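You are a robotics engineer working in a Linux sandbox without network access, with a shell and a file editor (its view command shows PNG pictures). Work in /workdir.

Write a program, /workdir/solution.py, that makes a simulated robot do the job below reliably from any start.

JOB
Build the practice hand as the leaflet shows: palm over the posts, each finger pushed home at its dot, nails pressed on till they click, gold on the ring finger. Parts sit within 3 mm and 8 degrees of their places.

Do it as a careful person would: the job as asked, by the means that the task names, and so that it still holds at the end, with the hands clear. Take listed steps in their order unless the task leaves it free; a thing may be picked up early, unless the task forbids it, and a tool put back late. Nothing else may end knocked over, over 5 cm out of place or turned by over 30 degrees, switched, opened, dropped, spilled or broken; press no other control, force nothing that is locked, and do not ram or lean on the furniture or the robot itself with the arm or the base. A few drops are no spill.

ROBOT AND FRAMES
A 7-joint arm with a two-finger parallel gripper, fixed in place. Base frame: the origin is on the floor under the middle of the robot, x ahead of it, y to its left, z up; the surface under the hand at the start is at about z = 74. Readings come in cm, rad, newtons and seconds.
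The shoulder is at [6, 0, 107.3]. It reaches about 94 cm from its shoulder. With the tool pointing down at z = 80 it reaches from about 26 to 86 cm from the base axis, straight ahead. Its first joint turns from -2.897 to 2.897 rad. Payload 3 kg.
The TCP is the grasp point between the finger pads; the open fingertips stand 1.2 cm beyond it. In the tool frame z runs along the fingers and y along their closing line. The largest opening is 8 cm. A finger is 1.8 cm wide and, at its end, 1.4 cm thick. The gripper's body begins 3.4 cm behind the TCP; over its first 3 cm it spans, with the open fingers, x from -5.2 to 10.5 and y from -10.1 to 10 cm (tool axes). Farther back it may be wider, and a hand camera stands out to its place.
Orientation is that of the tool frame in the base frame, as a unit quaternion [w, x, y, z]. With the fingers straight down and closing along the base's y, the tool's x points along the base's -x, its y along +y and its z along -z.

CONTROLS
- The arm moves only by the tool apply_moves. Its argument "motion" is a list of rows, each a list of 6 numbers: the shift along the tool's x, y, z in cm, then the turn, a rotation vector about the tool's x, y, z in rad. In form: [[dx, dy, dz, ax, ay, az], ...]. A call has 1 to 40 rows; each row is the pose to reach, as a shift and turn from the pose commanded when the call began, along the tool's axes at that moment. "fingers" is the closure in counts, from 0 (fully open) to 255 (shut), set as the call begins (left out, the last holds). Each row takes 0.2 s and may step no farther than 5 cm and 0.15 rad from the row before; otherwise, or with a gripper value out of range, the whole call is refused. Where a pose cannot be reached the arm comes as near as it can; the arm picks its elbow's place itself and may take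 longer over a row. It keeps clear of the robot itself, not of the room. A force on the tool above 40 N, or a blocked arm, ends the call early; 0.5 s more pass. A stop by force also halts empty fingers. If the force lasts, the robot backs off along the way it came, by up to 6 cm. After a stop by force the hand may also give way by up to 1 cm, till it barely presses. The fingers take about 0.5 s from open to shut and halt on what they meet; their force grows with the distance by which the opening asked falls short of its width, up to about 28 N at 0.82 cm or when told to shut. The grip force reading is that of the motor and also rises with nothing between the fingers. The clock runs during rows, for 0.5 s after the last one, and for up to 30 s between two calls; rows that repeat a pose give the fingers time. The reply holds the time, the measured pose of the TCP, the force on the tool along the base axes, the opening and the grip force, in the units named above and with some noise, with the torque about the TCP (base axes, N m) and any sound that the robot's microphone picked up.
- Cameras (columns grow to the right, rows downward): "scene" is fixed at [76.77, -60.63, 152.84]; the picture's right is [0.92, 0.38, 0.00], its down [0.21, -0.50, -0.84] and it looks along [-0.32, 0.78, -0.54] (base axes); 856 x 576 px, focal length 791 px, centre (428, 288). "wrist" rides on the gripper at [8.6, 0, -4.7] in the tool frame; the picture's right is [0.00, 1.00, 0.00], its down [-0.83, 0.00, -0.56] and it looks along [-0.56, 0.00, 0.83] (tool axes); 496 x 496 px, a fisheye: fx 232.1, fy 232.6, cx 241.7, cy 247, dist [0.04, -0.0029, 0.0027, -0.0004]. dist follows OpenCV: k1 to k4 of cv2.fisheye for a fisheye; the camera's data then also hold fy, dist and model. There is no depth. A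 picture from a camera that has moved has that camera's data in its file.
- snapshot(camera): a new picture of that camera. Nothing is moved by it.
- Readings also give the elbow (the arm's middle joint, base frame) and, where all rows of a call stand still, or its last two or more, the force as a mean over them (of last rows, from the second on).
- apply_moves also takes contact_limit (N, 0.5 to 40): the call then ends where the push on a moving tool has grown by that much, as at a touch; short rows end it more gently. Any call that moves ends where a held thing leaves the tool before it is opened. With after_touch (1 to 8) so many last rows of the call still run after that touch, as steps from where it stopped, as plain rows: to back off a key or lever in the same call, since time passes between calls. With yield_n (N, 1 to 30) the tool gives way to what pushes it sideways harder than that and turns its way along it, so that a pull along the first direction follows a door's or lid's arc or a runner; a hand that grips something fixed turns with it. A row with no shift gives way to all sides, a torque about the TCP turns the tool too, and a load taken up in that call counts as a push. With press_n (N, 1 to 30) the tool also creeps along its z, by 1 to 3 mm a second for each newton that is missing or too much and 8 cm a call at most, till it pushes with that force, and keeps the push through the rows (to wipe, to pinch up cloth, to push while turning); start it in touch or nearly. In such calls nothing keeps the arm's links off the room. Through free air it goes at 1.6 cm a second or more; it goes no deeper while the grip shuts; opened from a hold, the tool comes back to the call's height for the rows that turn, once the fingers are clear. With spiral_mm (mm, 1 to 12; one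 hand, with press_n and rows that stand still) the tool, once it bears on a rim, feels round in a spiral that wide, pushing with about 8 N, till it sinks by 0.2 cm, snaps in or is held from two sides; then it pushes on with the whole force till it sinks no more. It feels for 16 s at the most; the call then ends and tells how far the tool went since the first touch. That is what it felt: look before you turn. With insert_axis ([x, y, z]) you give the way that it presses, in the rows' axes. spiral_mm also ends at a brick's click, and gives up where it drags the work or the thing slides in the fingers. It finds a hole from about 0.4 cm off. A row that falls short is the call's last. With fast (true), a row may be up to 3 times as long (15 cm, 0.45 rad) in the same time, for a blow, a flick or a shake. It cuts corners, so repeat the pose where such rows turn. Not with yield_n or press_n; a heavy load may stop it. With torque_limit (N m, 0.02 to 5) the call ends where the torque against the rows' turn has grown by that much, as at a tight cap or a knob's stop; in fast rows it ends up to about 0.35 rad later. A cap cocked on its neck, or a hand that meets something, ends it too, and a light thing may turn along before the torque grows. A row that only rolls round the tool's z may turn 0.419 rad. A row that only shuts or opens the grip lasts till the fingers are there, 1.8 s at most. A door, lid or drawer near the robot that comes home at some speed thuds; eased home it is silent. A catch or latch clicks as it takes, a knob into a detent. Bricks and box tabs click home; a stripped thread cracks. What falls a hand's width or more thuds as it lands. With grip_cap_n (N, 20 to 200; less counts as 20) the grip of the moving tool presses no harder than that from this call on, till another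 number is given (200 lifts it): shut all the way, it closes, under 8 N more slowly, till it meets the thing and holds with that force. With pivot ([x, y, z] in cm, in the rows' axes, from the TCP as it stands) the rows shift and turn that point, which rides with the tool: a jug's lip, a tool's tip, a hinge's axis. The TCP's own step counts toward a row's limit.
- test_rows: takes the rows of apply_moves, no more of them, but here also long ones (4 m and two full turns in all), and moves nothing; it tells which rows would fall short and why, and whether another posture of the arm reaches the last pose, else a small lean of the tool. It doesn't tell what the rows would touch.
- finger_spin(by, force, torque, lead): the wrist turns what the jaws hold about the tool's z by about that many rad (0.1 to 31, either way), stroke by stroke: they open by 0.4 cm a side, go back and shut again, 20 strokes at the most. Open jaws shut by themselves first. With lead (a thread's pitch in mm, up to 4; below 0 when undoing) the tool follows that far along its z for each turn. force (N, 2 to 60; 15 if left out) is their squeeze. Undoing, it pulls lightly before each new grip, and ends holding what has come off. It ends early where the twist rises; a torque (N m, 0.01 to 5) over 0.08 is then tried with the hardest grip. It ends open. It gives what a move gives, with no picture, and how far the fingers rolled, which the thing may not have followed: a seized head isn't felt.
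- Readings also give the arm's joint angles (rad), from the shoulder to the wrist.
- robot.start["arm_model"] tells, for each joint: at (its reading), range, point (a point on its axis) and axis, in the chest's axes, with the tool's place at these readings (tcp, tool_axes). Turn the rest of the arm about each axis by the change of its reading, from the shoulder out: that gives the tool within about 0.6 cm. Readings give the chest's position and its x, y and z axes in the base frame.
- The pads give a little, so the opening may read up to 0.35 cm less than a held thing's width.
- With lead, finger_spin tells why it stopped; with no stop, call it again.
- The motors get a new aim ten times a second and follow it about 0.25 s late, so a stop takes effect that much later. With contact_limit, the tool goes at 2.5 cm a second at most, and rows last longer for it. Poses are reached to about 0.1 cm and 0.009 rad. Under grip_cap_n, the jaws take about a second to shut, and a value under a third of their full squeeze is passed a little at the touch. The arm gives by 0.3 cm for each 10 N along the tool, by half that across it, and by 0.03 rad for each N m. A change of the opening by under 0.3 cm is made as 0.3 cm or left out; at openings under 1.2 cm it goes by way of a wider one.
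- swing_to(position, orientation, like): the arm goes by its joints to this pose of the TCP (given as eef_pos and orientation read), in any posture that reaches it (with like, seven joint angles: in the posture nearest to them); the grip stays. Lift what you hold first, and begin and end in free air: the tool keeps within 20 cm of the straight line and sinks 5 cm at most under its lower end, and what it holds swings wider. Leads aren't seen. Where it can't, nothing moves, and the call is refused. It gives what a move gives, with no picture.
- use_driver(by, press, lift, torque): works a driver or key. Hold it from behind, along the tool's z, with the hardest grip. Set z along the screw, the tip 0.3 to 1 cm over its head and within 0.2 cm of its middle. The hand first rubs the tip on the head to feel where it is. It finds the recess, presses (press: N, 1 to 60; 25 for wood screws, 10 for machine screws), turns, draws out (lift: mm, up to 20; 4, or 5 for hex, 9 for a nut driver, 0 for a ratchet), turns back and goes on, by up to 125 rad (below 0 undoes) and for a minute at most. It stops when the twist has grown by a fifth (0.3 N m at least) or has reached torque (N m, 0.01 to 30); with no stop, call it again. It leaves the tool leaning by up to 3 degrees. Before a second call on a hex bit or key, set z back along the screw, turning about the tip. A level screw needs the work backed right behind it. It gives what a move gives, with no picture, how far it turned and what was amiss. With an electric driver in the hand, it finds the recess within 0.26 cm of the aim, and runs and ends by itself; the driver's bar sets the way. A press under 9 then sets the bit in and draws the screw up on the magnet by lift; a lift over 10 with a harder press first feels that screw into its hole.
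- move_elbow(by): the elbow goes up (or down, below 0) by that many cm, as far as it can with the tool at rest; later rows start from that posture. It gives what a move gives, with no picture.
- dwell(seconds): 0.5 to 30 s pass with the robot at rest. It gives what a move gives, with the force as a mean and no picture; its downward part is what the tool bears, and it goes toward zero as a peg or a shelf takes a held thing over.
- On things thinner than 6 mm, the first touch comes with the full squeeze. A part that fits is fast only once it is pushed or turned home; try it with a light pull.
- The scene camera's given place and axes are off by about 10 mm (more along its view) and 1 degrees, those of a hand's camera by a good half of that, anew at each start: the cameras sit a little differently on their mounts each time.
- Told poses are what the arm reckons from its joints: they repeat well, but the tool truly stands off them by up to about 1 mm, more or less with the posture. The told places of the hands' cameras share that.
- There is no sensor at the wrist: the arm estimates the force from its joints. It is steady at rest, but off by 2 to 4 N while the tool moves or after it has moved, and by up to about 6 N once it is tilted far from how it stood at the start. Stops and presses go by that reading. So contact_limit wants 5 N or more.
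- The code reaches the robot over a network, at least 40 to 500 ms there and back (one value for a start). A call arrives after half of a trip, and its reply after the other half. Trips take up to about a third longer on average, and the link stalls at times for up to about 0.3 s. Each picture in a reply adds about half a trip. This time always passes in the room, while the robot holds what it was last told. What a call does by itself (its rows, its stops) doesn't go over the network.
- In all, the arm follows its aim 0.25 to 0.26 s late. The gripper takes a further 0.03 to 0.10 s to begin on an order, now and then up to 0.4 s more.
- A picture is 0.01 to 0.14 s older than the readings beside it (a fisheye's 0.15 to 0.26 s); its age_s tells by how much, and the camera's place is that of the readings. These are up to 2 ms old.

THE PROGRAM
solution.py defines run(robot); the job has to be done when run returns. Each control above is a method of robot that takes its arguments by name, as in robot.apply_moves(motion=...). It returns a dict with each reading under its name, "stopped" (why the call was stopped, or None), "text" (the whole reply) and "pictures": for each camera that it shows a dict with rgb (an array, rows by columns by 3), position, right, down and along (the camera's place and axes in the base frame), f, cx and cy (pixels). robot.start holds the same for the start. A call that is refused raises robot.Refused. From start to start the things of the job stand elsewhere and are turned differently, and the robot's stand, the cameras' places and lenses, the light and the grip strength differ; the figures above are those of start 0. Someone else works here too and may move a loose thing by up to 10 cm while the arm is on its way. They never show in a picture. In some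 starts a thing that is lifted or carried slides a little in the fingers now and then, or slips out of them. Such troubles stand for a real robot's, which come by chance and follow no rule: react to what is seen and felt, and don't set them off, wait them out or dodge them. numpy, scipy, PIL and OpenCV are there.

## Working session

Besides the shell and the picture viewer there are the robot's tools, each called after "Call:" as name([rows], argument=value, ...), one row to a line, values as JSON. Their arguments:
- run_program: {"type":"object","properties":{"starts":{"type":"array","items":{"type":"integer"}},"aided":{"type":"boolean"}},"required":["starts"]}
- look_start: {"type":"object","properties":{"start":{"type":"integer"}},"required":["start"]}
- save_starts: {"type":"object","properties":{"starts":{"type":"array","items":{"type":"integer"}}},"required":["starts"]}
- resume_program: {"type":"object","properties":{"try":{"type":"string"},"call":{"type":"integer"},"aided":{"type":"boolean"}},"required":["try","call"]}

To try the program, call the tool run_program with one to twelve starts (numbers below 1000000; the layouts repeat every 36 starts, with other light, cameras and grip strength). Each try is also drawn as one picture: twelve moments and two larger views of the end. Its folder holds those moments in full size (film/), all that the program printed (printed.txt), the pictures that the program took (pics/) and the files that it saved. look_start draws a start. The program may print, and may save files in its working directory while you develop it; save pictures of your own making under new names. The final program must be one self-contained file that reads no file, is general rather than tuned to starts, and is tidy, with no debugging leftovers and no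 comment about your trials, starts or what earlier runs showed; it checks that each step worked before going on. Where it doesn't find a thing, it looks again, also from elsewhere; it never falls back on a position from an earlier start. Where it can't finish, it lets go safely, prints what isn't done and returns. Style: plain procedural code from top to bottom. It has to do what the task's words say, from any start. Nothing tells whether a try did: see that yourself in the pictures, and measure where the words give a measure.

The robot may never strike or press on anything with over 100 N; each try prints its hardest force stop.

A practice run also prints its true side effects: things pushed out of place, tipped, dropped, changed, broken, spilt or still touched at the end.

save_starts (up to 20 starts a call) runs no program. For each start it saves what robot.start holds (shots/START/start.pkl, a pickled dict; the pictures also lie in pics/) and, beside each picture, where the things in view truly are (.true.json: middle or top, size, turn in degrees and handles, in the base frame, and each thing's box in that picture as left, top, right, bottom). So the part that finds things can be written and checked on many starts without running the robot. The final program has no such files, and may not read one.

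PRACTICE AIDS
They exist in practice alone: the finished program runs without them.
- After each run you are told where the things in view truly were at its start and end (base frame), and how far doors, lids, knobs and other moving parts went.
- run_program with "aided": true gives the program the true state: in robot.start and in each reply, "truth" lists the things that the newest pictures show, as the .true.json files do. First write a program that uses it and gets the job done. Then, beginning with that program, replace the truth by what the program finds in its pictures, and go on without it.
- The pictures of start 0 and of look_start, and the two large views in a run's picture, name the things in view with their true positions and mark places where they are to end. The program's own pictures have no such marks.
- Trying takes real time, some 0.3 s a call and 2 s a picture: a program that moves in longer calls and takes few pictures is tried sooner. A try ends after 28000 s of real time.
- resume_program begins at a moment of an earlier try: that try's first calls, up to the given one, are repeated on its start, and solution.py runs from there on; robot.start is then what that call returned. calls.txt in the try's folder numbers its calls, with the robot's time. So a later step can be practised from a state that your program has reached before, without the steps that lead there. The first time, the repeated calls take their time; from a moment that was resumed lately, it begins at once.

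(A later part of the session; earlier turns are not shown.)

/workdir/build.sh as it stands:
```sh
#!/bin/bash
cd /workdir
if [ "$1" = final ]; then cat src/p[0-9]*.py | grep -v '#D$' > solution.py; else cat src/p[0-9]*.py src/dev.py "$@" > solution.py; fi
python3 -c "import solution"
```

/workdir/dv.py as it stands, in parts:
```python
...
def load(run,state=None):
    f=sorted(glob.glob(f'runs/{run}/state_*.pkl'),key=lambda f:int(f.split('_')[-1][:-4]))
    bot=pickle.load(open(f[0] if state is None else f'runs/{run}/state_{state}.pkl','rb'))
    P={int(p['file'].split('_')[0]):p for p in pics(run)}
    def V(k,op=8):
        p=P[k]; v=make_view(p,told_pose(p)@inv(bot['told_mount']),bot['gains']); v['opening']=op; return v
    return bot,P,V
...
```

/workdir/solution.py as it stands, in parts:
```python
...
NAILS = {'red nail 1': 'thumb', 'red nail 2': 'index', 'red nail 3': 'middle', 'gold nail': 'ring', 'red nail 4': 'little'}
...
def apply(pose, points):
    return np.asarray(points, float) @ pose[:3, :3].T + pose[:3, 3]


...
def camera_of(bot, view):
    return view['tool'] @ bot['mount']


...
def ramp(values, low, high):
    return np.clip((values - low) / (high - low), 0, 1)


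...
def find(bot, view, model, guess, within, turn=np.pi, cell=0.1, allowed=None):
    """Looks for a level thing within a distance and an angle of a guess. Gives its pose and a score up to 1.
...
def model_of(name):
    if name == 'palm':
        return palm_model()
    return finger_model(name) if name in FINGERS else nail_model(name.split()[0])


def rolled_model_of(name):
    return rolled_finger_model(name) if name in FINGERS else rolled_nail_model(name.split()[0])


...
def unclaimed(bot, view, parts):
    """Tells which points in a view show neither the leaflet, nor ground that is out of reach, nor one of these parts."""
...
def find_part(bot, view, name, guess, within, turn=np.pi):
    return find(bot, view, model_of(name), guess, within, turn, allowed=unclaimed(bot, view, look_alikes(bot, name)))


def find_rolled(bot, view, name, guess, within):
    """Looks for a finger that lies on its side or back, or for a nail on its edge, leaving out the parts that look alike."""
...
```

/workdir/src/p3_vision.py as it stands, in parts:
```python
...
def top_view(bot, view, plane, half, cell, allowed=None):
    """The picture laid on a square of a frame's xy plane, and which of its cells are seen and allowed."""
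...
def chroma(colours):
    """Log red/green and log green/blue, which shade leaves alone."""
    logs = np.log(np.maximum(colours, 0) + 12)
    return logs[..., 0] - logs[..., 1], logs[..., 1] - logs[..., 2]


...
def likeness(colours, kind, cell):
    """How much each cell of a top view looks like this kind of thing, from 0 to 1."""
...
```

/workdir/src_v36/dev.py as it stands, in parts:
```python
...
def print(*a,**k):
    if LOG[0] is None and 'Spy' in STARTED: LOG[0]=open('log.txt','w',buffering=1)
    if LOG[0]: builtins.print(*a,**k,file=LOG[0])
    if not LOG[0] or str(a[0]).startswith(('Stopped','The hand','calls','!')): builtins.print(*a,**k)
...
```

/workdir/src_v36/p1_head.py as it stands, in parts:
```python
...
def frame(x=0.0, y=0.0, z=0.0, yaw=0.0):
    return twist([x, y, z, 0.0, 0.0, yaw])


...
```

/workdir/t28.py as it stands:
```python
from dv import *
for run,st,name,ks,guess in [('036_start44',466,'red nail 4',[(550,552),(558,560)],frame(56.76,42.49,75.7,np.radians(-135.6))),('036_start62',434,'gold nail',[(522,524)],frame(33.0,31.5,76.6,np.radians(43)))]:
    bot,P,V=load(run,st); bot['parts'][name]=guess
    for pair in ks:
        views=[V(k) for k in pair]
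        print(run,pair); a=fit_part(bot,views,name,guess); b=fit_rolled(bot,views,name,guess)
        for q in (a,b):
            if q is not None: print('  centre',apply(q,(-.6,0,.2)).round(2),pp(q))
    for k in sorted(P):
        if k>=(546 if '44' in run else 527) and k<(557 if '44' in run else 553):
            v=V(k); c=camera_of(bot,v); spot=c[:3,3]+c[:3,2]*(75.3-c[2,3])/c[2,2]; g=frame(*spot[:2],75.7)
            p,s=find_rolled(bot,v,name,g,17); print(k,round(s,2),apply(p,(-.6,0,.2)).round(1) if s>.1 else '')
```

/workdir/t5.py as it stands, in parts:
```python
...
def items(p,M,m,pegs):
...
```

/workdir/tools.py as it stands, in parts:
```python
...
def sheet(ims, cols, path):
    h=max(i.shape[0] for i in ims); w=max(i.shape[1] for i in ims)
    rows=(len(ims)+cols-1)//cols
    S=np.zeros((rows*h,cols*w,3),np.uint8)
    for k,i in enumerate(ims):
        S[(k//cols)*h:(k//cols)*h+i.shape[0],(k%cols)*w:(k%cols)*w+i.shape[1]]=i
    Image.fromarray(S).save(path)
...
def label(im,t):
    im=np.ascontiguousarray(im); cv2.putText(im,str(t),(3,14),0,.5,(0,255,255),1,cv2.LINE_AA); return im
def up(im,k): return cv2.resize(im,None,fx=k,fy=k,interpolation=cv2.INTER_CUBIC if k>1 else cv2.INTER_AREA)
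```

```bash
cd /workdir && cat src/p7_steps.py src/dev.py dv.py
```

```text
# ---------------------------------------------------------------- the steps; each gives True once it sees its work done

def locate_posts(bot):
    """Where the palm belongs, from three views of the posts."""
    model = posts_model()
    for _ in range(2):
        guess = bot['stand'] @ frame(*POSTS_ON_STAND)
        views = []
        for x, y in ((-1, -5), (-1, 5), (-2, 0)):
            travel(bot, guess @ tool_at((x, y, 7), 0), fingers=0)
            views.append(look(bot))
        pose, score = find(bot, views[0], model, guess, 2.5, 0.12)
        pose, share, _ = measure(bot, views, model, pose, LYING, (8, 5, 3, 2))
        print('posts', round(score, 2), round(share, 2), pp(pose), versus('stand', pose @ inv(frame(*POSTS_ON_STAND))))  #D
        if score > 0.25 and share > 0.5:
            bot['stand'] = pose @ inv(frame(*POSTS_ON_STAND))
            return pose
        find_stand(bot)
    raise Trouble('the posts are not to be found')


def mount_palm(bot):
    palm = locate(bot, 'palm')
    stand, score = find(bot, bot['views']['palm'][0], stand_model(), bot['stand'], 2, 0.15, 0.25)
    along, across, above, turn = offset(palm, stand @ frame(*POSTS_ON_STAND))
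    print('   stand by palm', round(score, 2), pp(inv(bot['stand']) @ stand))  #D
    if score > 0.35 and np.hypot(along, across) < 2.2 and abs(above) < 0.25 and abs(turn) < 0.15 and tilt_of(palm) < 0.04:
        return True
    posts = locate_posts(bot)
    grip, target = plan(bot, 'palm', [posts, posts @ frame(-9.0)])
    held = pick(bot, 'palm', grip)
    if target is not posts:
        put(bot, 'palm', held, target, palm)
        return False
    carry(bot, 'palm', held, raised(posts, POST_HEIGHT + 1.0))
    for x, y in ((0, 0), (0, 0), (0.25, 0), (-0.25, 0), (0, 0.25), (0, -0.25)):
        held = palm_in_hand(bot, look(bot), held)
        place = posts @ frame(x, y)
        go(bot, raised(place, POST_HEIGHT + 0.4) @ inv(held), step=0.5)
        if nudge(bot, raised(place, 1.0) @ inv(held), 8, 0.15) < 0.4 and set_down(bot, 'palm', held, place):
            return False
        go(bot, raised(place, POST_HEIGHT + 1.0) @ inv(held), step=0.5)
    put(bot, 'palm', held, palm)
    raise Trouble('the palm does not go over the posts')


def follow_hand(bot):
    """Finds the palm anew, and takes the stand and all that is on it to have moved along."""
    riders = {name: inv(bot['parts']['palm']) @ pose for name, pose in bot['parts'].items() if on_stand(bot, pose[:3, 3])}
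    palm = levelled(locate(bot, 'palm'))
    bot['parts'].update({name: palm @ pose for name, pose in riders.items()})
    bot['stand'] = at_height(palm, TABLE + STAND_SIZE[2]) @ inv(frame(*POSTS_ON_STAND))


def see_palm(bot, views):
    """Measures the palm on its posts again. Tells whether it is still about where it was."""
    pose, score = find(bot, views[0], palm_model(), bot['parts']['palm'], 1.5, 0.1)
    pose, share, _ = measure(bot, views, palm_model(), pose, LEVEL)
    print('   hand', round(score, 2), round(share, 2), pp(pose), versus('palm', pose))  #D
    if score < 0.2 or share < 0.5:
        return False
    bot['parts']['palm'] = pose
    return True


def survey_hand(bot, name, guess):
    """Measures the palm, and a finger that should be near a pose in the palm's frame. Tells whether it is there."""
    for _ in range(2):
        palm = bot['parts']['palm']
        middle = apply(palm @ guess, (-0.35 * FINGERS[name]['length'], 0, 1.5))
        views = [look_at(bot, middle, 12, 0.15, roll, yaw_of(palm @ seat_of(name))) for roll in (-0.25, 0.25)]
        if see_palm(bot, views):
            break
        follow_hand(bot)
    pose, score = max((find(bot, view, finger_model(name), bot['parts']['palm'] @ guess, 2.0, 0.3) for view in views),
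                      key=lambda found: found[1])
    pose, share, _ = measure(bot, views, finger_model(name), pose, LEVEL)
    print('   finger', name, round(score, 2), round(share, 2), pp(inv(bot['parts']['palm'] @ seat_of(name)) @ pose))  #D
    if score < 0.3 or share < 0.5:
        return False
    bot['parts'][name], bot['views'][name], bot['upset'][name] = pose, views, False
    return True


def is_home(bot, name):
    along, across, above, turn = offset(bot['parts'][name], bot['parts']['palm'] @ seat_of(name))
    return abs(along) < 0.13 and abs(across) < 0.2 and abs(above) < 0.25 and abs(turn) < 0.075


def before_peg(bot, name):
    """Whether a finger lies lined up in front of its peg, or part of the way on it."""
    along, across, above, turn = offset(bot['parts'][name], bot['parts']['palm'] @ seat_of(name))
    return -4.5 < along < 0.4 and abs(across) < 0.8 and abs(above) < 0.3 and abs(turn) < 0.2


def push_home(bot, name):
    """Takes a finger near its tip, where the jaws clear its neighbours, and slides it onto its peg."""
    seat = bot['parts']['palm'] @ seat_of(name)
    along = offset(bot['parts'][name], seat)[0]
    held = pick(bot, name, Grip(tips_at((0.9 - FINGERS[name]['length'], 0, 0.25), 0), FINGERS[name]['width'] + 0.6))
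    seat = at_height(seat, (bot['tool'] @ held)[2, 3])
    if along < -PEG_LENGTH - 0.1:
        go(bot, seat @ frame(-PEG_LENGTH - 0.4, 0, 0.03) @ inv(held), step=0.4)
    short = nudge(bot, seat @ frame(0.15, 0, 0.03) @ inv(held), 6, 0.1)
    print('   pushed', name, round(short, 2), pp(inv(seat) @ bot['tool'] @ held), bot['reply']['force'])  #D
    if short > 0.6:
        go(bot, seat @ frame(-PEG_LENGTH - 1.0, 0, 0.03) @ inv(held), step=0.3)
    bot['parts'][name] = levelled(bot['tool'] @ held)
    bot['aim'] = bot['tool']
    let_go(bot, 0.5)


def bring_to_peg(bot, name):
    """Lays a finger in front of its peg, or onto the stand if it has to be gripped anew for that."""
    origin = bot['parts'][name]
    targets = [bot['parts']['palm'] @ seat_of(name) @ frame(-PEG_LENGTH - 1.5),
               bot['stand'] @ frame(-2.5, -8.5), bot['stand'] @ frame(-2.5, -9.5, 0, -0.4)]
    grip, target = plan(bot, name, targets)
    if not put(bot, name, pick(bot, name, grip), target, origin):
        follow_hand(bot)


def mount_finger(bot, name):
    lined_up = name in bot['parts'] and before_peg(bot, name)
    if not (lined_up and survey_hand(bot, name, inv(bot['parts']['palm']) @ bot['parts'][name]) and before_peg(bot, name)):
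        locate(bot, name)
    if bot['upset'][name]:
        follow_hand(bot)
        roll_over(bot, name)
    elif not before_peg(bot, name):
        bring_to_peg(bot, name)
    elif lined_up and is_home(bot, name):
        return True
    elif lined_up:
        push_home(bot, name)
    return False


def bed_on_hand(bot, name):
    """Where a nail belongs when its finger is home and straight."""
    finger = NAILS[name]
    return at_height(bot['parts']['palm'] @ seat_of(finger), bot['parts'][finger][2, 3]) @ bed_of(finger)


def nail_on(bot, name):
    """Measures a nail on its fingertip. Tells whether it is there."""
    model = model_of(name)
    for _ in range(2):
        bed = bed_on_hand(bot, name)
        views = [look_at(bot, apply(bed, (0.4, 0, 0.2)), 11, 0.15, roll, yaw_of(bed)) for roll in (-0.3, 0.3)]
        if see_palm(bot, views):
            break
        follow_hand(bot)
    pose, score = find(bot, views[0], model, bed, 0.8, 0.6)
    pose, share, _ = measure(bot, views, model, pose, LEVEL)
    print('   nail on', name, round(score, 2), round(share, 2), pp(inv(bed_on_hand(bot, name)) @ pose))  #D
    if score < 0.3 or share < 0.5 or pin_shows(bot, views, name, pose):
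        return False
    bot['parts'][name], bot['views'][name], bot['upset'][name] = pose, views, False
    return True


def twist_on_finger(bot, name):
    """By how much a nail is turned on its finger, which may itself be swung a little on its peg."""
    _, across, _, turn = offset(bot['parts'][name], bed_on_hand(bot, name))
    return turn - across / bed_of(NAILS[name])[0, 3]


def straighten(bot, name, clicked):
    """Takes a nail on its fingertip and brings it, and the finger with it, into line. A clicked nail no longer turns."""
    turn = twist_on_finger(bot, name)
    held = pick(bot, name, Grip(tips_at((-0.2, 0, -0.1), 0), 2.2 + abs(turn), turn=0.0 if clicked else -turn))
    bed = at_height(bed_on_hand(bot, name), (bot['tool'] @ held)[2, 3])
    nudge(bot, bed @ frame(yaw=turn if clicked else 0.0) @ inv(held), 8, 0.1)
    let_go(bot, 0.6)


def press(bot, name):
    """Presses a nail that sits in its hole with the shut jaws until it clicks."""
    over = at_height(levelled(bot['parts'][name]), bed_on_hand(bot, name)[2, 3])
    over = over @ tips_at((-0.1, 0, NAIL_SECTIONS[4][2]), 0)
    travel(bot, raised(over, 1.5), fingers=255)
    go(bot, raised(over, 0.55), step=0.4)
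    feel(bot, raised(over, -1.6), 33)
    go(bot, raised(bot['aim'], 1.0), step=0.3)
    go(bot, raised(over, 2.5), step=0.5)


def hover_over_hole(bot, name, held):
    """Carries a nail over the hole of its finger. Gives its place there as seen from close by, and that view."""
    finger = NAILS[name]
    hole = dict(centre=(0, 0, 0), patches=[dict(kind='hole', points=circle(0, 0, 0, 0.19), whole=True)])
    for _ in range(2):
        bed = at_height(frame(*(bot['parts'][finger] @ bed_of(finger))[:3, 3], yaw_of(bed_on_hand(bot, name))),
                        bed_on_hand(bot, name)[2, 3])
        heading = yaw_of(bed @ inv(held))
        carry(bot, name, held, frame(1.5 * np.cos(heading), 1.5 * np.sin(heading), 2.8) @ bed)
        view = dict(look(bot), opening=2 * NAIL_SECTIONS[4][1])
        seen, share, _ = measure(bot, [view], hole, bed, (1, 1, 0, 0, 0, 0))
        print('   hole', round(share, 2), pp(inv(bed) @ seen))  #D
        if share > 0.5 and norm(seen[:2, 3] - bed[:2, 3]) < 0.35:
            return frame(*0.5 * (seen[:3, 3] - bed[:3, 3])) @ bed, view
        survey_hand(bot, finger, seat_of(finger))
    return bed, view


def seat_pin(bot, held, bed):
    """Lowers a nail till its pin is in the hole, trying around the aim if it meets the rim. Tells whether it got in."""
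    rings = [(radius * np.cos(angle), radius * np.sin(angle)) for radius, count in ((0.14, 6), (0.27, 10))
             for angle in 2 * np.pi * np.arange(count) / count]
    go(bot, raised(bed, 2.0) @ inv(held), step=0.8)
    rim = 0.0
    for x, y in [(0, 0)] + rings + [(0, 0)]:
        place = bed @ frame(x, y) @ inv(held)
        go(bot, raised(place, PIN_LENGTH + 0.5), step=0.3)
        sink_true(bot, raised(place, PIN_LENGTH + 0.1))
        feel(bot, place, 5)
        height = bot['tool'][2, 3] - place[2, 3]
        print('   pin', round(x, 2), round(y, 2), pp(inv(bed) @ bot['tool'] @ held))  #D
        if height < max(0.28, rim - 0.33):
            return True
        rim = max(rim, height)
        go(bot, raised(place, PIN_LENGTH + 0.5), step=0.3)
    return False


def fasten_nail(bot, name):
    """Straightens or presses a nail that sits in its hole. Tells whether neither is needed any more."""
    along, across, above, _ = offset(bot['parts'][name], bed_on_hand(bot, name))
    attempts, clicked = bot['attempts'], bot['clicks'] > bot['clicks_before'][name]
    crooked = along < -0.17 or abs(across) > 0.15 or (abs(twist_on_finger(bot, name)) > 0.06 and not clicked)
    if crooked and attempts['straighten', name, clicked] < 3:
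        attempts['straighten', name, clicked] += 1
        straighten(bot, name, clicked)
    elif clicked or (attempts['press', name] >= 2 and above < NAIL_PROUD):
        return True
    else:
        attempts['press', name] += 1
        press(bot, name)
    return False


def mount_nail(bot, name):
    if name in bot['parts'] and norm(offset(bot['parts'][name], bed_on_hand(bot, name))[:2]) < 1.0 and nail_on(bot, name):
        return fasten_nail(bot, name)
    if not mount_finger(bot, NAILS[name]):
        return False
    tilt = tilt_of(locate(bot, name))
    if bot['upset'][name] or tilt > (0.1 if bot['blocked'] else 0.45):
        set_nail_right(bot, name)
        return False
    grip, _ = plan(bot, name, [bed_on_hand(bot, name)])
    held = pick(bot, name, grip)
    if bot['reply']['width'] > 1.38 + abs(grip.turn):
        bot['blocked'].append(bot['tool'])
        raise Trouble('the jaws hold more than the %s' % name)
    bot['clicks_before'][name] = bot['clicks']
    go(bot, raised(bot['aim'], PIN_LENGTH + 0.3), step=0.3)
    bed, view = hover_over_hole(bot, name, held)
    held = nail_in_hand(bot, view, name, held, tilt > 0.1)
    if not seat_pin(bot, held, bed):
        put(bot, name, held, at_height(frame(*bot['bench'][:3, 3], yaw_of(bed)), TABLE + BOARD + PIN_LENGTH))
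        raise Trouble('the pin of the %s does not find its hole' % name)
    bot['parts'][name] = at_height(bed_on_hand(bot, name), (bot['tool'] @ held)[2, 3])
    across = offset(bot['parts'][name], bed)[1]
    go(bot, frame(*across * bed[:3, 1]) @ bot['tool'], step=0.1)
    let_go(bot, 0.6)
    return False


def take_stock(bot):
    """Finds the small parts roughly. The farthest red nail goes to the little finger, whose grip suits a long reach."""
    search(bot, list(NAILS))
    if not all(name in bot['parts'] for name in NAILS):
        raise Trouble('some nails are not to be found')
    reds = [name for name in NAILS if name.startswith('red')]
    bot['parts'].update(zip(reds, sorted((bot['parts'][name] for name in reds), key=lambda pose: norm(pose[:2, 3] - bot['shoulder'][:2]))))
    bot['holders'] = [apply(bot['parts'][name], (-0.6, 0, 0)) + 0.6 * bot['stand'][:3, 0] for name in NAILS]
    bot['bench'] = find_bench(bot)
    search(bot, list(FINGERS), apply(bot['stand'], (0, 32, 0)))


def run(robot):
    robot = Spy(robot)  #D
    bot = connect(robot)
    steps = [('the palm', mount_palm, ())]
    steps += [('the %s finger' % name, mount_finger, (name,)) for name in FINGERS]
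    steps += [('the nail of the %s finger' % finger, mount_nail, (name,)) for name, finger in NAILS.items()]
    steps += [('the last check of the %s finger' % finger, mount_nail, (name,)) for name, finger in NAILS.items()]
    try:
        insist(bot, find_stand, tries=2)
        insist(bot, calibrate, tries=3)
        insist(bot, take_stock, tries=2)
        while steps:
            print('=====', steps[0][0], robot.n, bot['reply']['time'])  #D
            keep(bot, robot.n)  #D
            insist(bot, steps[0][1], *steps[0][2], tries=24)
            steps.pop(0)
    except Trouble as trouble:
        print('Stopped because %s. Not done: %s.' % (trouble, ', '.join(step[0] for step in steps)))
    else:
        print('The hand is built.')
    move(bot, at_height(bot['aim'], TABLE + 20), fingers=0)
    summary(robot, bot)  #D
# ---- dev helpers
import pickle, time
np.set_printoptions(precision=3,suppress=True,linewidth=200)
TR={}
def upd(r):
    for t in r.get('truth') or []:
        TR[t['name'].replace('practice ','').replace(' finger','') if 'nail' not in t['name'] else 'nail%.0f_%.0f'%tuple(t['centre'][:2])]=t
def tpose(name):
    t=TR[name]; F=frame(*t['centre'][:2],t['foot_top_z'][0],np.radians(t['yaw']+90))
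    if name=='palm': return F@frame(4.75,1.2)
    if name=='stand': return F@frame(z=1.3)
    if name in FINGERS: return F@frame(FINGERS[name]['length']/2)
    return F@frame(.6,0,.5)
def versus(name,pose):
    if name in NAILS:
        ks=[k for k in TR if k.startswith('nail')]
        if not ks: return ''
        name=min(ks,key=lambda k:norm(np.array(TR[k]['centre'])-pose[:3,3]))
    return 'err '+pp(inv(tpose(name))@pose) if name in TR else ''
def pp(T):
    lean=np.degrees(untwist(inv(levelled(T))@T@(TOOL_DOWN if T[2,2]<0 else np.eye(4)))[3:5])
    return '(%.2f %.2f %.2f | %.1f%s)'%(*T[:3,3],np.degrees(yaw_of(T)),' lean %.1f %.1f'%tuple(lean) if norm(lean)>.05 else '')
class Spy:
    def __init__(s,robot): STARTED.add('Spy'); s.r=robot; s.start=robot.start; s.Refused=robot.Refused; s.n=0; s.pics=0; s.events=[]; s.t0=time.time(); upd(robot.start)
    def __getattr__(s,k):
        f=getattr(s.r,k)
        def g(**kw):
            r=f(**kw); s.n+=1; upd(r); s.pics+=k=='snapshot'; s.t=r.get('time')
            if k=='apply_moves' and (r['stopped'] or 'heard' in r):
                print('      #%d'%s.n,{a:b for a,b in kw.items() if a!='motion'},r['eef_pos'],'F',r['force'],'w',r['width'],str(r['stopped']).replace('stopped in ','').replace('the force on the tool ','')[:40],r.get('heard',''))
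            return r
        return g
def keep(bot,n):
    pickle.dump({k:v for k,v in bot.items() if k not in('robot','views')},open('state_%d.pkl'%n,'wb'))
def summary(robot,bot=None):
    if bot and 'stand' in bot and TR:
        TR.clear(); look_at(bot,bot['stand'][:3,3],24)
        if 'palm' in TR and 'stand' in TR:
            st,pm=tpose('stand'),tpose('palm'); nom=st@frame(*POSTS_ON_STAND)
            print('TRUE palm',pp(inv(nom)@pm))
            for f in FINGERS:
                b=nom@seat_of(f)@bed_of(f); ks=[k for k in TR if k.startswith('nail')]
                if f in TR and ks:
                    k=min(ks,key=lambda k:norm(np.array(TR[k]['centre'])-b[:3,3]))
                    print('TRUE',f,pp(inv(nom@seat_of(f)@frame(-FINGERS[f]['length']/2))@tpose(f)@frame(-FINGERS[f]['length']/2)),'nail',pp(inv(b)@tpose(k)))
    print('calls',robot.n,'pics',robot.pics,'sim',robot.t,'real',round(time.time()-robot.t0))
def resumed(robot,state):
    robot=Spy(robot); bot=pickle.load(open(state,'rb')); bot['robot']=robot; bot['views']={}
    take_readings(bot,robot.start); bot['aim']=bot['tool']
    for k,v in dict(upset={},blocked=[],attempts=Counter(),holding=None,clicks_before=Counter()).items(): bot.setdefault(k,v)
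    if 'bench' not in bot:
        import glob; f=sorted(glob.glob(state.rsplit('_',1)[0]+'_*.pkl'),key=lambda f:int(f.split('_')[-1][:-4]))[0]; b0=pickle.load(open(f,'rb'))
        bot['holders']=b0['holders']=[apply(b0['parts'][name], (-0.6, 0, 0)) + 0.6 * b0['stand'][:3, 0] for name in NAILS]; bot['bench']=find_bench(b0)
    return robot,bot
import builtins
LOG=[None]
def print(*a,**k):
    if LOG[0] is None and 'Spy' in STARTED: LOG[0]=open('log.txt','w',buffering=1)
    if LOG[0]: builtins.print(*a,**k,file=LOG[0])
    if not LOG[0] or str(a[0]).startswith(('Stopped','The hand','calls','!')): builtins.print(*a,**k)
STARTED=set()

def all_steps():
    steps = [('the palm', mount_palm, ())]
    steps += [('the %s finger' % name, mount_finger, (name,)) for name in FINGERS]
    steps += [('the nail of the %s finger' % finger, mount_nail, (name,)) for name, finger in NAILS.items()]
    return steps + [('the last check of the %s finger' % finger, mount_nail, (name,)) for name, finger in NAILS.items()]
def go_on(robot,bot,steps):
    try:
        for s in steps:
            print('=====', s[0], robot.n, bot['reply']['time']); keep(bot,robot.n)
            insist(bot,s[1],*s[2],tries=24)
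    except Trouble as t: print('Stopped',t)
    summary(robot,bot)
from tools import *
from solution import *
def load(run,state=None):
    f=sorted(glob.glob(f'runs/{run}/state_*.pkl'),key=lambda f:int(f.split('_')[-1][:-4]))
    bot=pickle.load(open(f[0] if state is None else f'runs/{run}/state_{state}.pkl','rb'))
    P={int(p['file'].split('_')[0]):p for p in pics(run)}
    def V(k,op=8):
        p=P[k]; v=make_view(p,told_pose(p)@inv(bot['told_mount']),bot['gains']); v['opening']=op; return v
    return bot,P,V
def draw(bot,v,edges,pose,k=2,box=None):
    im=up(np.uint8(np.clip(v['image'],0,255)),k); cam=inv(camera_of(bot,v))@pose
    for e in edges:
        if e['view'] is not v: continue
        for q in project(v['lens'],apply(cam,e['points'])): cv2.circle(im,tuple(np.int32((q+.5)*k)),1,(0,255,0),-1)
        for q in e['edges']: cv2.circle(im,tuple(np.int32((q+.5)*k)),1,(0,0,255),-1)
    if box: c=np.int32(project(v['lens'],apply(cam,[-.6,0,.2]))*k); c=np.maximum(c,box*k); im=im[c[1]-box*k:c[1]+box*k,c[0]-box*k:c[0]+box*k]
    return im
def bycall(run):
    calls=[int(l.split()[0]) for l in open(f'runs/{run}/calls.txt') if 'snapshot' in l and l[0].isdigit()]
    files=sorted(int(os.path.basename(f).split('_')[0]) for f in glob.glob(f'runs/{run}/pics/*.png'))
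    files=[f for f in files if f>0]
    return dict(zip(calls,files))
```

```bash
cd /workdir && sed -i 's/\[(550,552),(558,560)\]/[(550,552)]/' t28.py && ./build.sh && time python3 t28.py; ls runs/036_start44/pics | tail -30 | tr '\n' ' '; echo; ls runs/036_start62/pics | tail -44 | tr '\n' ' '
```

```text
036_start44 (550, 552)
   inspect red nail 4 [0.28 0.54] (57.22 43.74 75.70 | 33.1)
   loose fit 0.57 (56.78 43.01 75.33 | -127.2 lean 34.7 -13.8)
   rolled red nail 4 [0.78 0.96] (56.45 43.31 74.67 | -139.4)
  centre [57.14 43.53 75.37] (56.78 43.01 75.33 | -127.2 lean 34.7 -13.8)
  centre [56.91 43.7  74.8 ] (57.36 44.09 74.60 | 40.6)
546 0.74 [56.7 43.3 75.9]
548 0.83 [57.2 43.1 75.9]
550 0.73 [56.3 43.5 75.9]
552 0.96 [57.  43.3 75.9]
554 0.96 [57.  43.7 75.9]
556 0.84 [57.2 43.2 75.9]
036_start62 (522, 524)
   inspect gold nail [0.38 0.21] (32.46 30.56 76.60 | -117.3)
   rolled gold nail [0.81 0.39] (32.31 31.03 76.41 | -124.1)
527 0.12 [32.7 31.5 75.9]
529 0.0 
531 0.0 
533 0.2 [32.5 31.5 75.9]
535 0.0 
537 0.0 
539 0.0 
541 0.0 
543 0.0 
546 0.0 
548 0.0 
550 0.0 
552 0.13 [32.7 31.5 75.9]
528_wrist.json 528_wrist.png 538_wrist.json 538_wrist.png 540_wrist.json 540_wrist.png 542_wrist.json 542_wrist.png 544_wrist.json 544_wrist.png 546_wrist.json 546_wrist.png 548_wrist.json 548_wrist.png 550_wrist.json 550_wrist.png 552_wrist.json 552_wrist.png 554_wrist.json 554_wrist.png 556_wrist.json 556_wrist.png 558_wrist.json 558_wrist.png 561_wrist.json 561_wrist.png 563_wrist.json 563_wrist.png 565_wrist.json 565_wrist.png 
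556_wrist.json 556_wrist.png 558_wrist.json 558_wrist.png 560_wrist.json 560_wrist.png 562_wrist.json 562_wrist.png 564_wrist.json 564_wrist.png 567_wrist.json 567_wrist.png 569_wrist.json 569_wrist.png 571_wrist.json 571_wrist.png 573_wrist.json 573_wrist.png 575_wrist.json 575_wrist.png 577_wrist.json 577_wrist.png 579_wrist.json 579_wrist.png 581_wrist.json 581_wrist.png 583_wrist.json 583_wrist.png 585_wrist.json 585_wrist.png 588_wrist.json 588_wrist.png 590_wrist.json 590_wrist.png 592_wrist.json 592_wrist.png 594_wrist.json 594_wrist.png 596_wrist.json 596_wrist.png 598_wrist.json 598_wrist.png 600_wrist.json 600_wrist.png 
real	0m6.011s
user	0m7.555s
sys	0m0.240s
```

```bash
cd /workdir && cat sub.py brief.sh showl.py tools.py; tail -40 runs/036_start44/log.txt | cut -c1-220
```

```text
def sub(f,a,b):
    f='/workdir/src/'+f; s=open(f).read(); assert s.count(a)==1,(f,a,s.count(a)); open(f,'w').write(s.replace(a,b))
def subdef(f,name,new):
    import re
    f='/workdir/src/'+f; s=open(f).read(); a=s.index('def %s('%name); m=re.search(r'\n\n\n(?=\S)|\Z',s[a:]); b=a+m.start()
    open(f,'w').write(s[:a]+new.strip('\n')+(s[b:] if s[b:].strip() else '\n\n\n' if not f.endswith('p7_steps.py') else '\n'))
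#!/bin/bash
for d in "$@"; do echo "## $d"; grep "=====\|Trying\|UPSET\|limit at\|thud\|TRUE\|Stopped\|left the tool" runs/$d/log.txt | grep -v "last check" | sed 's/===== the /= /' | cut -c1-150; done
import sys
from tools import *
# showl.py RUN x,y,z half first last : crops round a point
import solution as S
run=sys.argv[1]; c=np.array(eval(sys.argv[2]),float); half=int(sys.argv[3]); a=int(sys.argv[4]); b=int(sys.argv[5])
ims=[]
for p in pics(run):
    n=int(p['file'].split('_')[0])
    if not a<=n<=b: continue
    q=S.apply(S.inv(S.told_pose(p)),c)
    if q[2]<np.cos(.9)*np.linalg.norm(q): continue
    u,v=S.project(p,q).astype(int); im=np.pad(p['rgb'],((half,half),(half,half),(0,0)))[v:v+2*half,u:u+2*half]
    if im.shape[:2]==(2*half,2*half): ims.append(label(up(im.copy(),300/(2*half)),'%d d%.0f'%(n,np.linalg.norm(q))))
sheet(ims[:12],4,sys.argv[6] if len(sys.argv)>6 else 'tmp/a.png')
import pickle, json, numpy as np, cv2
from PIL import Image
def sheet(ims, cols, path):
    h=max(i.shape[0] for i in ims); w=max(i.shape[1] for i in ims)
    rows=(len(ims)+cols-1)//cols
    S=np.zeros((rows*h,cols*w,3),np.uint8)
    for k,i in enumerate(ims):
        S[(k//cols)*h:(k//cols)*h+i.shape[0],(k%cols)*w:(k%cols)*w+i.shape[1]]=i
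    Image.fromarray(S).save(path)
def start(n): return pickle.load(open(f'/workdir/shots/{n}/start.pkl','rb'))
def truth(n,cam='scene'): return json.load(open(f'/workdir/shots/{n}/pics/000_{cam}.true.json'))['things']
import glob, os
from scipy.spatial.transform import Rotation as Ro
np.set_printoptions(precision=3,suppress=True,linewidth=200)
def pics(run,cam='wrist'):
    out=[]
    for f in sorted(glob.glob(f'/workdir/runs/{run}/pics/*_{cam}.png'),key=lambda f:int(os.path.basename(f).split('_')[0])):
        p=json.load(open(f[:-4]+'.json'))
        p={k:(np.array(v) if isinstance(v,list) else v) for k,v in p.items()}
        p['rgb']=np.array(Image.open(f).convert('RGB')); p['file']=os.path.basename(f); out.append(p)
    return out
def label(im,t):
    im=np.ascontiguousarray(im); cv2.putText(im,str(t),(3,14),0,.5,(0,255,255),1,cv2.LINE_AA); return im
def up(im,k): return cv2.resize(im,None,fx=k,fy=k,interpolation=cv2.INTER_CUBIC if k>1 else cv2.INTER_AREA)
      feel [ 0.02 -0.    1.5 ] [0.3 0.7 6.4] [-0.04 -0.03]
      feel [0.01 0.02 1.47] [0.3 0.4 8.3] [-0.05 -0.02]
      feel [0.03 0.02 1.45] [0.1 0.1 9.8] [-0.06 -0.03]
      feel [-0.    0.07  1.42] [ 0.6 -0.6 11.9] [-0.08 -0.04]
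      feel [0.02 0.06 1.4 ] [ 0.1  0.6 14.4] [-0.07 -0.1 ]
      feel [0.05 0.05 1.38] [-0.4 -0.1 16.9] [-0.08 -0.13]
      feel [0.03 0.01 1.36] [ 1.1  0.7 18.8] [-0.12 -0.17]
      #460 {} [31.89, 41.36, 78.14] F [0.5, -2.4, 23.9] w 0.0 None snap
      feel [0.03 0.04 1.43] [-0.1 -2.6 23.8] [-0.13 -0.17]
   elbow [18.  3. 27.] [ 1.3  0.4 -0.2  2.4  0.2  0.4  0.2]
   hand 0.6 0.97 (45.77 52.30 75.25 | 45.1) 
   nail on gold nail 0.73 0.96 (0.01 0.02 0.08 | -0.5)
   pin shows -0.0
===== the nail of the little finger 466 914.5
   elbow [22.  2. 24.] [ 1.   0.5 -0.1  2.1  0.6  0.8 -0.2]
   hand 0.8 0.91 (45.79 52.30 75.25 | 45.2) 
   finger little 0.84 0.92 (-0.04 0.01 0.05 | 2.8)
   inspect red nail 4 [0.85 0.85] (72.75 27.87 75.70 | 43.5)
   loose fit 0.98 (72.67 27.95 76.09 | 46.0 lean -1.9 -0.5)
   pin shows -0.0
   inspected red nail 4  (72.67 27.95 76.08 | 46.0) 
   plan red nail 4 cost 0.0 own 0.0 turn 0 slide 0.0 (-0.20 0.00 1.03 | -0.0) [True]
   confirm red nail 4 1.0 (-0.01 0.03 0.00 | 1.1)
   gripped red nail 4 1.22 (0.00 0.01 0.01 | 0.1 lean 0.0 -0.1)
      #481 {} [53.48, 36.62, 80.07] F [0.7, 0.2, 0.6] w 0.0 row 11: the held thing left the tool; th 
Trying again: the arm did not get where it was sent (stopped in row 11: the held thing left the tool; the commanded pose is now the measured one)
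   elbow [23.  4. 23.] [ 0.9  0.5 -0.3  2.   0.3  0.6 -0.1]
   hand 0.8 0.91 (45.77 52.29 75.27 | 45.2) 
   finger little 0.82 0.94 (-0.03 0.01 0.05 | 2.8)
   inspect red nail 4 [0. 0.] (53.64 36.74 75.70 | 34.7 lean 0.1 -0.0)
   search red nail 4 0.36 (57.61 43.44 75.70 | 27.5)
   search red nail 4 0.73 (56.76 42.49 75.70 | -135.6)
   inspect red nail 4 [0.28 0.55] (57.23 43.69 75.70 | 27.3)
   search red nail 4 0.45 (57.80 43.77 75.70 | 26.2)
   search red nail 4 0.75 (56.72 42.50 75.70 | -135.6)
   inspect red nail 4 [0.26 0.54] (57.24 43.74 75.70 | 27.3)
   search red nail 4 0.44 (57.80 43.74 75.70 | 24.3)
   search red nail 4 0.76 (56.75 42.49 75.70 | -135.2)
Stopped because the red nail 4 is not to be found. Not done: the nail of the little finger, the last check of the thumb finger, the last check of the index finger, the last check of the middle finger, the last check of t
calls 513 pics 129 sim 1005.5 real 1733
```

```bash
cd /workdir && python3 showl.py 036_start44 57.3,43.6,74.7 50 538 565 tmp/a.png && python3 showl.py 036_start62 32.8,31.3,76.3 50 505 560 tmp/b.png
```

```text
(no output)
```

View /workdir/tmp/a.png

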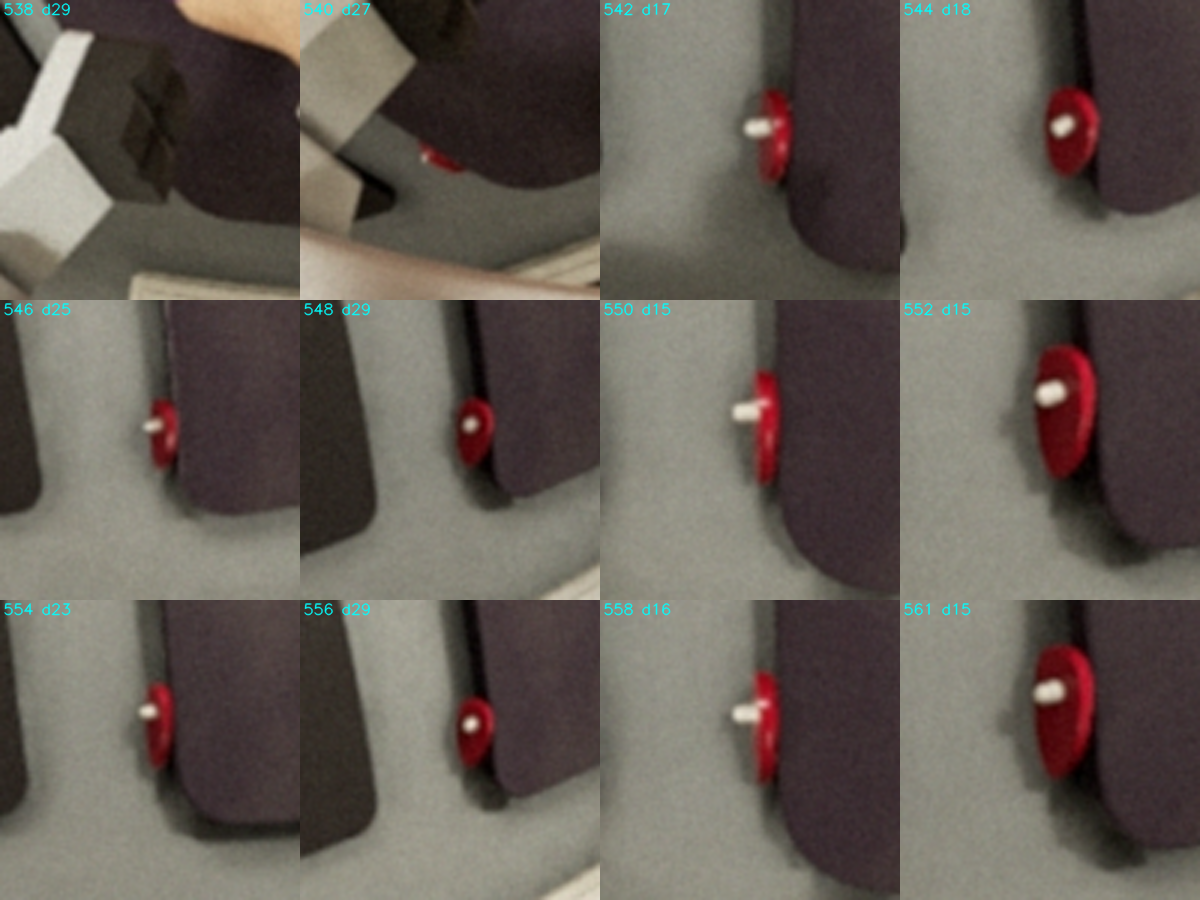

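View /workdir/tmp/b.png

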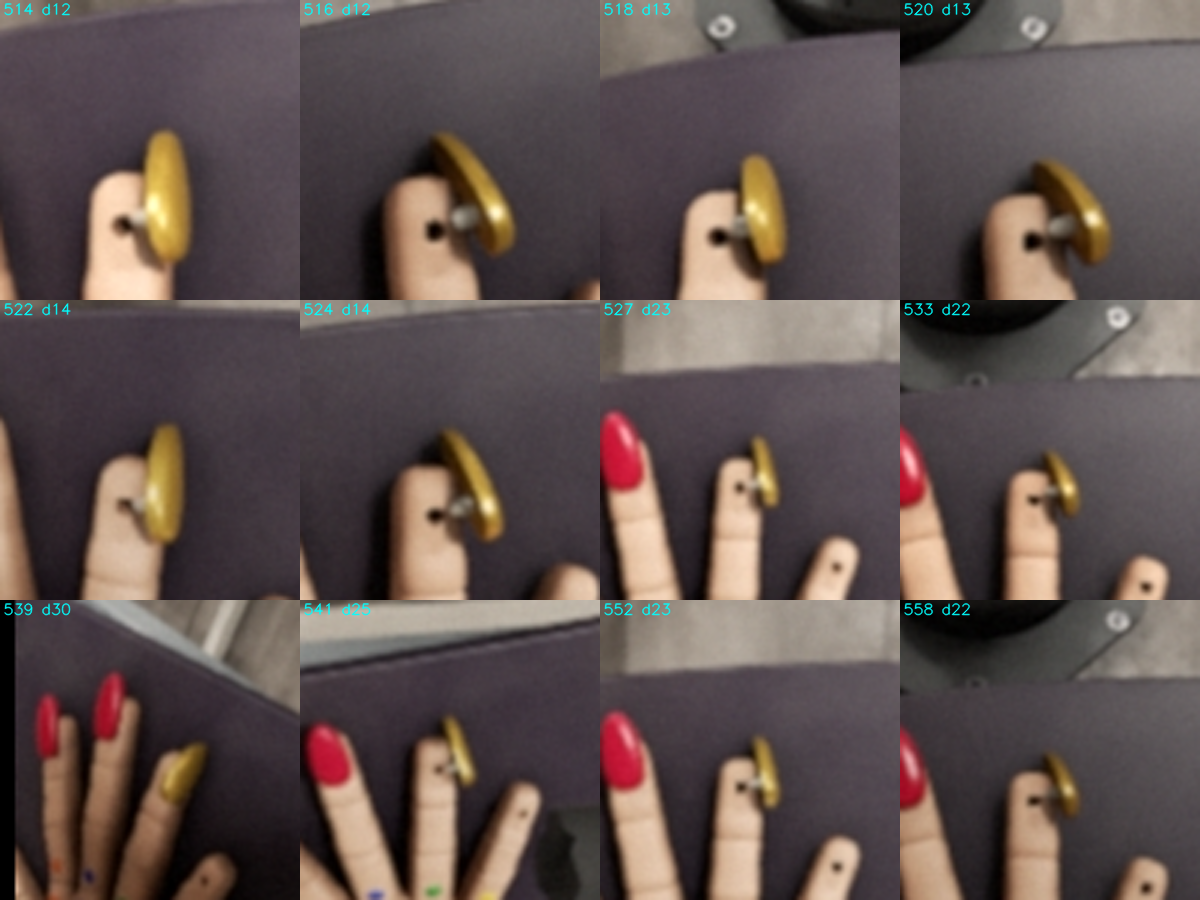

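```bash
cd /workdir && cat > t29.py <<'E'
from dv import *
bot,P,V=load('036_start62',434)
ims=[]
for k in (522,524,527,533,541,552):
    v=V(k); c,seen=top_view(bot,v,frame(32.7,31.3,76.4),3,0.1)
    r,y=chroma(c); L=likeness(c,'gold',0.1)
    ims+= [label(up(np.uint8(np.clip(c,0,255)),4),k), up(np.uint8(np.dstack([L*255]*3)),4)]
    i=np.unravel_index(np.argmax(y),y.shape); print(k,'max yellow',y.max().round(2),'red there',r[i].round(2),c[i].round(0))
    print(np.c_[y[30,22:40],r[30,22:40]].T.round(2))
sheet(ims,4,'tmp/a.png')
E
python3 t29.py
```

```text
522 max yellow 0.78 red there 0.23 [143. 111.  44.]
[[-0.12  0.03  0.3   0.53  0.7   0.78  0.76  0.71  0.66  0.56  0.42  0.31  0.26  0.23  0.16  0.12  0.13  0.2 ]
 [ 0.15  0.21  0.23  0.23  0.24  0.23  0.19  0.16  0.14  0.12  0.1   0.1   0.12  0.14  0.14  0.14  0.15  0.22]]
524 max yellow 1.14 red there 0.41 [68. 41.  5.]
[[-0.09 -0.04  0.19  0.47  0.63  0.71  0.73  0.91  1.01  0.67  0.36  0.21  0.17  0.15  0.15  0.14  0.15  0.22]
 [ 0.08  0.12  0.16  0.17  0.18  0.19  0.2   0.29  0.41  0.44  0.36  0.26  0.21  0.19  0.17  0.16  0.17  0.23]]
527 max yellow 0.66 red there 0.21 [137. 110.  51.]
[[-0.08 -0.02  0.1   0.28  0.45  0.58  0.62  0.6   0.54  0.46  0.38  0.28  0.19  0.13  0.11  0.12  0.15  0.21]
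 [ 0.1   0.12  0.15  0.19  0.19  0.19  0.18  0.16  0.15  0.15  0.15  0.16  0.15  0.14  0.13  0.14  0.17  0.23]]
533 max yellow 0.86 red there 0.36 [90. 59. 18.]
[[-0.04  0.03  0.18  0.37  0.5   0.6   0.65  0.71  0.74  0.56  0.29  0.18  0.15  0.15  0.15  0.17  0.2   0.3 ]
 [ 0.07  0.09  0.14  0.18  0.19  0.21  0.22  0.26  0.32  0.33  0.25  0.19  0.17  0.18  0.19  0.21  0.23  0.3 ]]
541 max yellow 0.71 red there 0.28 [73. 53. 20.]
[[-0.09  0.02  0.18  0.36  0.48  0.52  0.5   0.44  0.38  0.34  0.31  0.27  0.2   0.17  0.16  0.16  0.18  0.21]
 [ 0.14  0.17  0.2   0.2   0.19  0.16  0.13  0.12  0.12  0.12  0.15  0.17  0.18  0.18  0.18  0.19  0.21  0.24]]
552 max yellow 0.68 red there 0.24 [84. 64. 26.]
[[-0.07 -0.02  0.11  0.31  0.47  0.58  0.62  0.59  0.52  0.43  0.33  0.23  0.15  0.12  0.11  0.12  0.16  0.24]
 [ 0.09  0.11  0.15  0.18  0.18  0.18  0.17  0.16  0.15  0.14  0.15  0.14  0.12  0.12  0.12  0.14  0.18  0.23]]
```

View /workdir/tmp/a.png

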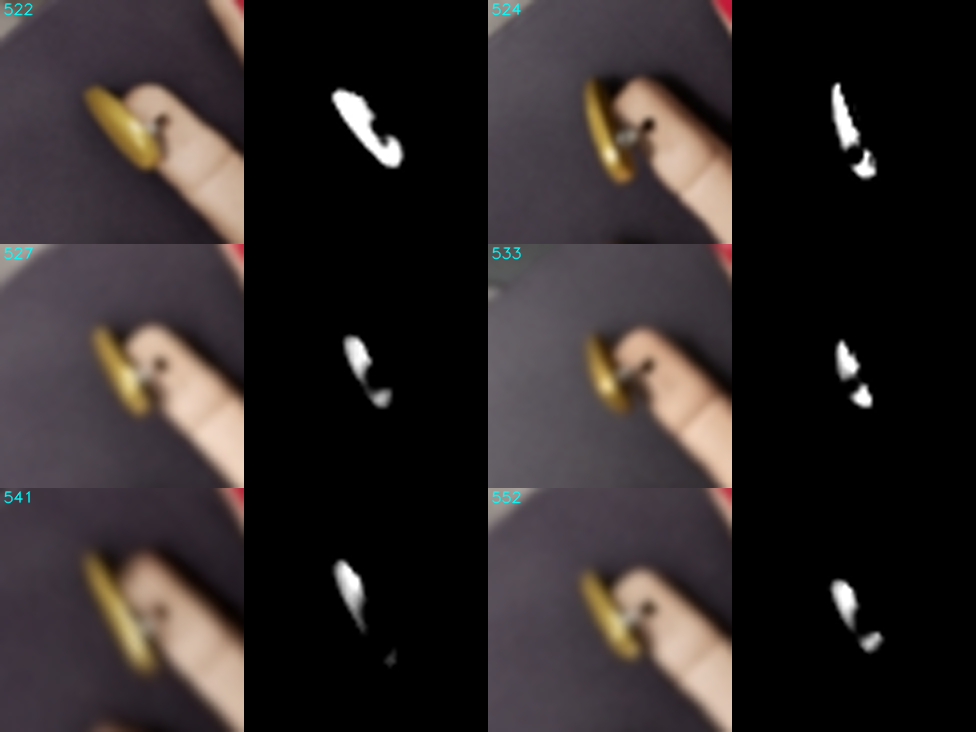

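```bash
cd /workdir && ls runs | tr '\n' ' ' | cut -c1-1500; cat > t30.py <<'E'
from dv import *
import solution as S, sys
old=S.likeness
def new(colours,kind,cell):
    if kind!='gold': return old(colours,kind,cell)
    red,yellow=chroma(colours); light=colours.mean(-1)
    return ramp(yellow-red,0.15,0.35)*ramp(yellow,0.25,0.5)*ramp(red,0.5,0.35)*ramp(red,-0.02,0.06)*ramp(light,35,55)
bot,P,V=load('036_start62',434)
for f in (old,new):
    S.likeness=f; out=[]
    for k in (522,524,527,533,541,552):
        v=V(k); g=frame(33,31,75.7); out.append('%.2f/%.2f'%(find_part(bot,v,'gold nail',g,3)[1],find_rolled(bot,v,'gold nail',g,3)[1]))
    print(out)
for run in sys.argv[1:]:
    bot,P,V=load(run); gold=bot['parts']['gold nail']
    res={old:[[],[],[]],new:[[],[],[]]}
    for k in sorted(P)[1:]:
        if k>200: break
        v=V(k); c=camera_of(bot,v)
        if not 92<c[2,3]<103: continue
        spot=c[:3,3]+c[:3,2]*(75.3-c[2,3])/c[2,2]; g=frame(*spot[:2],75.7)
        for f in (old,new):
            S.likeness=f
            al=unclaimed(bot,v,{n:p for n,p in bot['parts'].items() if n in NAILS})
            a=find(bot,v,model_of('gold nail'),g,17,allowed=al); b=find(bot,v,rolled_model_of('gold nail'),g,17,allowed=al)
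            t=find_part(bot,v,'gold nail',gold,1.5)[1]
            res[f][0].append(t); res[f][1].append(a[1]); res[f][2].append(b[1])
            if b[1]>.3: print('   fp',f.__name__,k,round(b[1],2),apply(inv(bot['stand']),b[0][:3,3]).round(1))
    print(run,len(res[old][0]),[(f.__name__,'true %.2f fp %.2f rolledfp %.2f'%tuple(max(x) for x in res[f])) for f in res])
E
time python3 t30.py 036_start38 036_start39 036_start44 036_start49 036_start62 036_start69
```

```text
003_start5 004_start24 005_start24 005_start27 005_start6 006_start24 007_start24 008_start24 009_start24 010_start24 011_start24 012_start24 013_start24 013_start27 013_start29 014_start29 015_start36 015_start37 015_start47 015_start56 015_start61 015_start65 016_start47 017_start0 018_start0 019_start24 019_start56 020_start37 021_start37 022_start37 023_start0 024_start0 025_start0 026_start0 027_start37 028_start37 029_start24 029_start36 029_start56 029_start61 030_start36 031_start36 032_start36 033_start36 034_start36 035_start24 036_start38 036_start39 036_start44 036_start49 036_start62 036_start69 037_start62 038_start62 
['0.42/0.83', '0.29/0.40', '0.16/0.12', '0.17/0.20', '0.14/0.00', '0.16/0.12']
['0.46/0.94', '0.33/0.56', '0.27/0.55', '0.20/0.34', '0.24/0.44', '0.28/0.57']
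036_start38 12 [('likeness', 'true 0.79 fp 0.12 rolledfp 0.00'), ('new', 'true 0.87 fp 0.14 rolledfp 0.00')]
036_start39 18 [('likeness', 'true 0.78 fp 0.13 rolledfp 0.00'), ('new', 'true 0.88 fp 0.15 rolledfp 0.00')]
036_start44 6 [('likeness', 'true 0.70 fp 0.12 rolledfp 0.00'), ('new', 'true 0.76 fp 0.14 rolledfp 0.00')]
036_start49 12 [('likeness', 'true 0.78 fp 0.14 rolledfp 0.00'), ('new', 'true 0.90 fp 0.16 rolledfp 0.00')]
036_start62 16 [('likeness', 'true 0.80 fp 0.12 rolledfp 0.00'), ('new', 'true 0.86 fp 0.15 rolledfp 0.00')]
036_start69 6 [('likeness', 'true 0.81 fp 0.12 rolledfp 0.00'), ('new', 'true 0.88 fp 0.14 rolledfp 0.00')]
real	0m40.604s
user	1m5.309s
sys	0m1.062s
```

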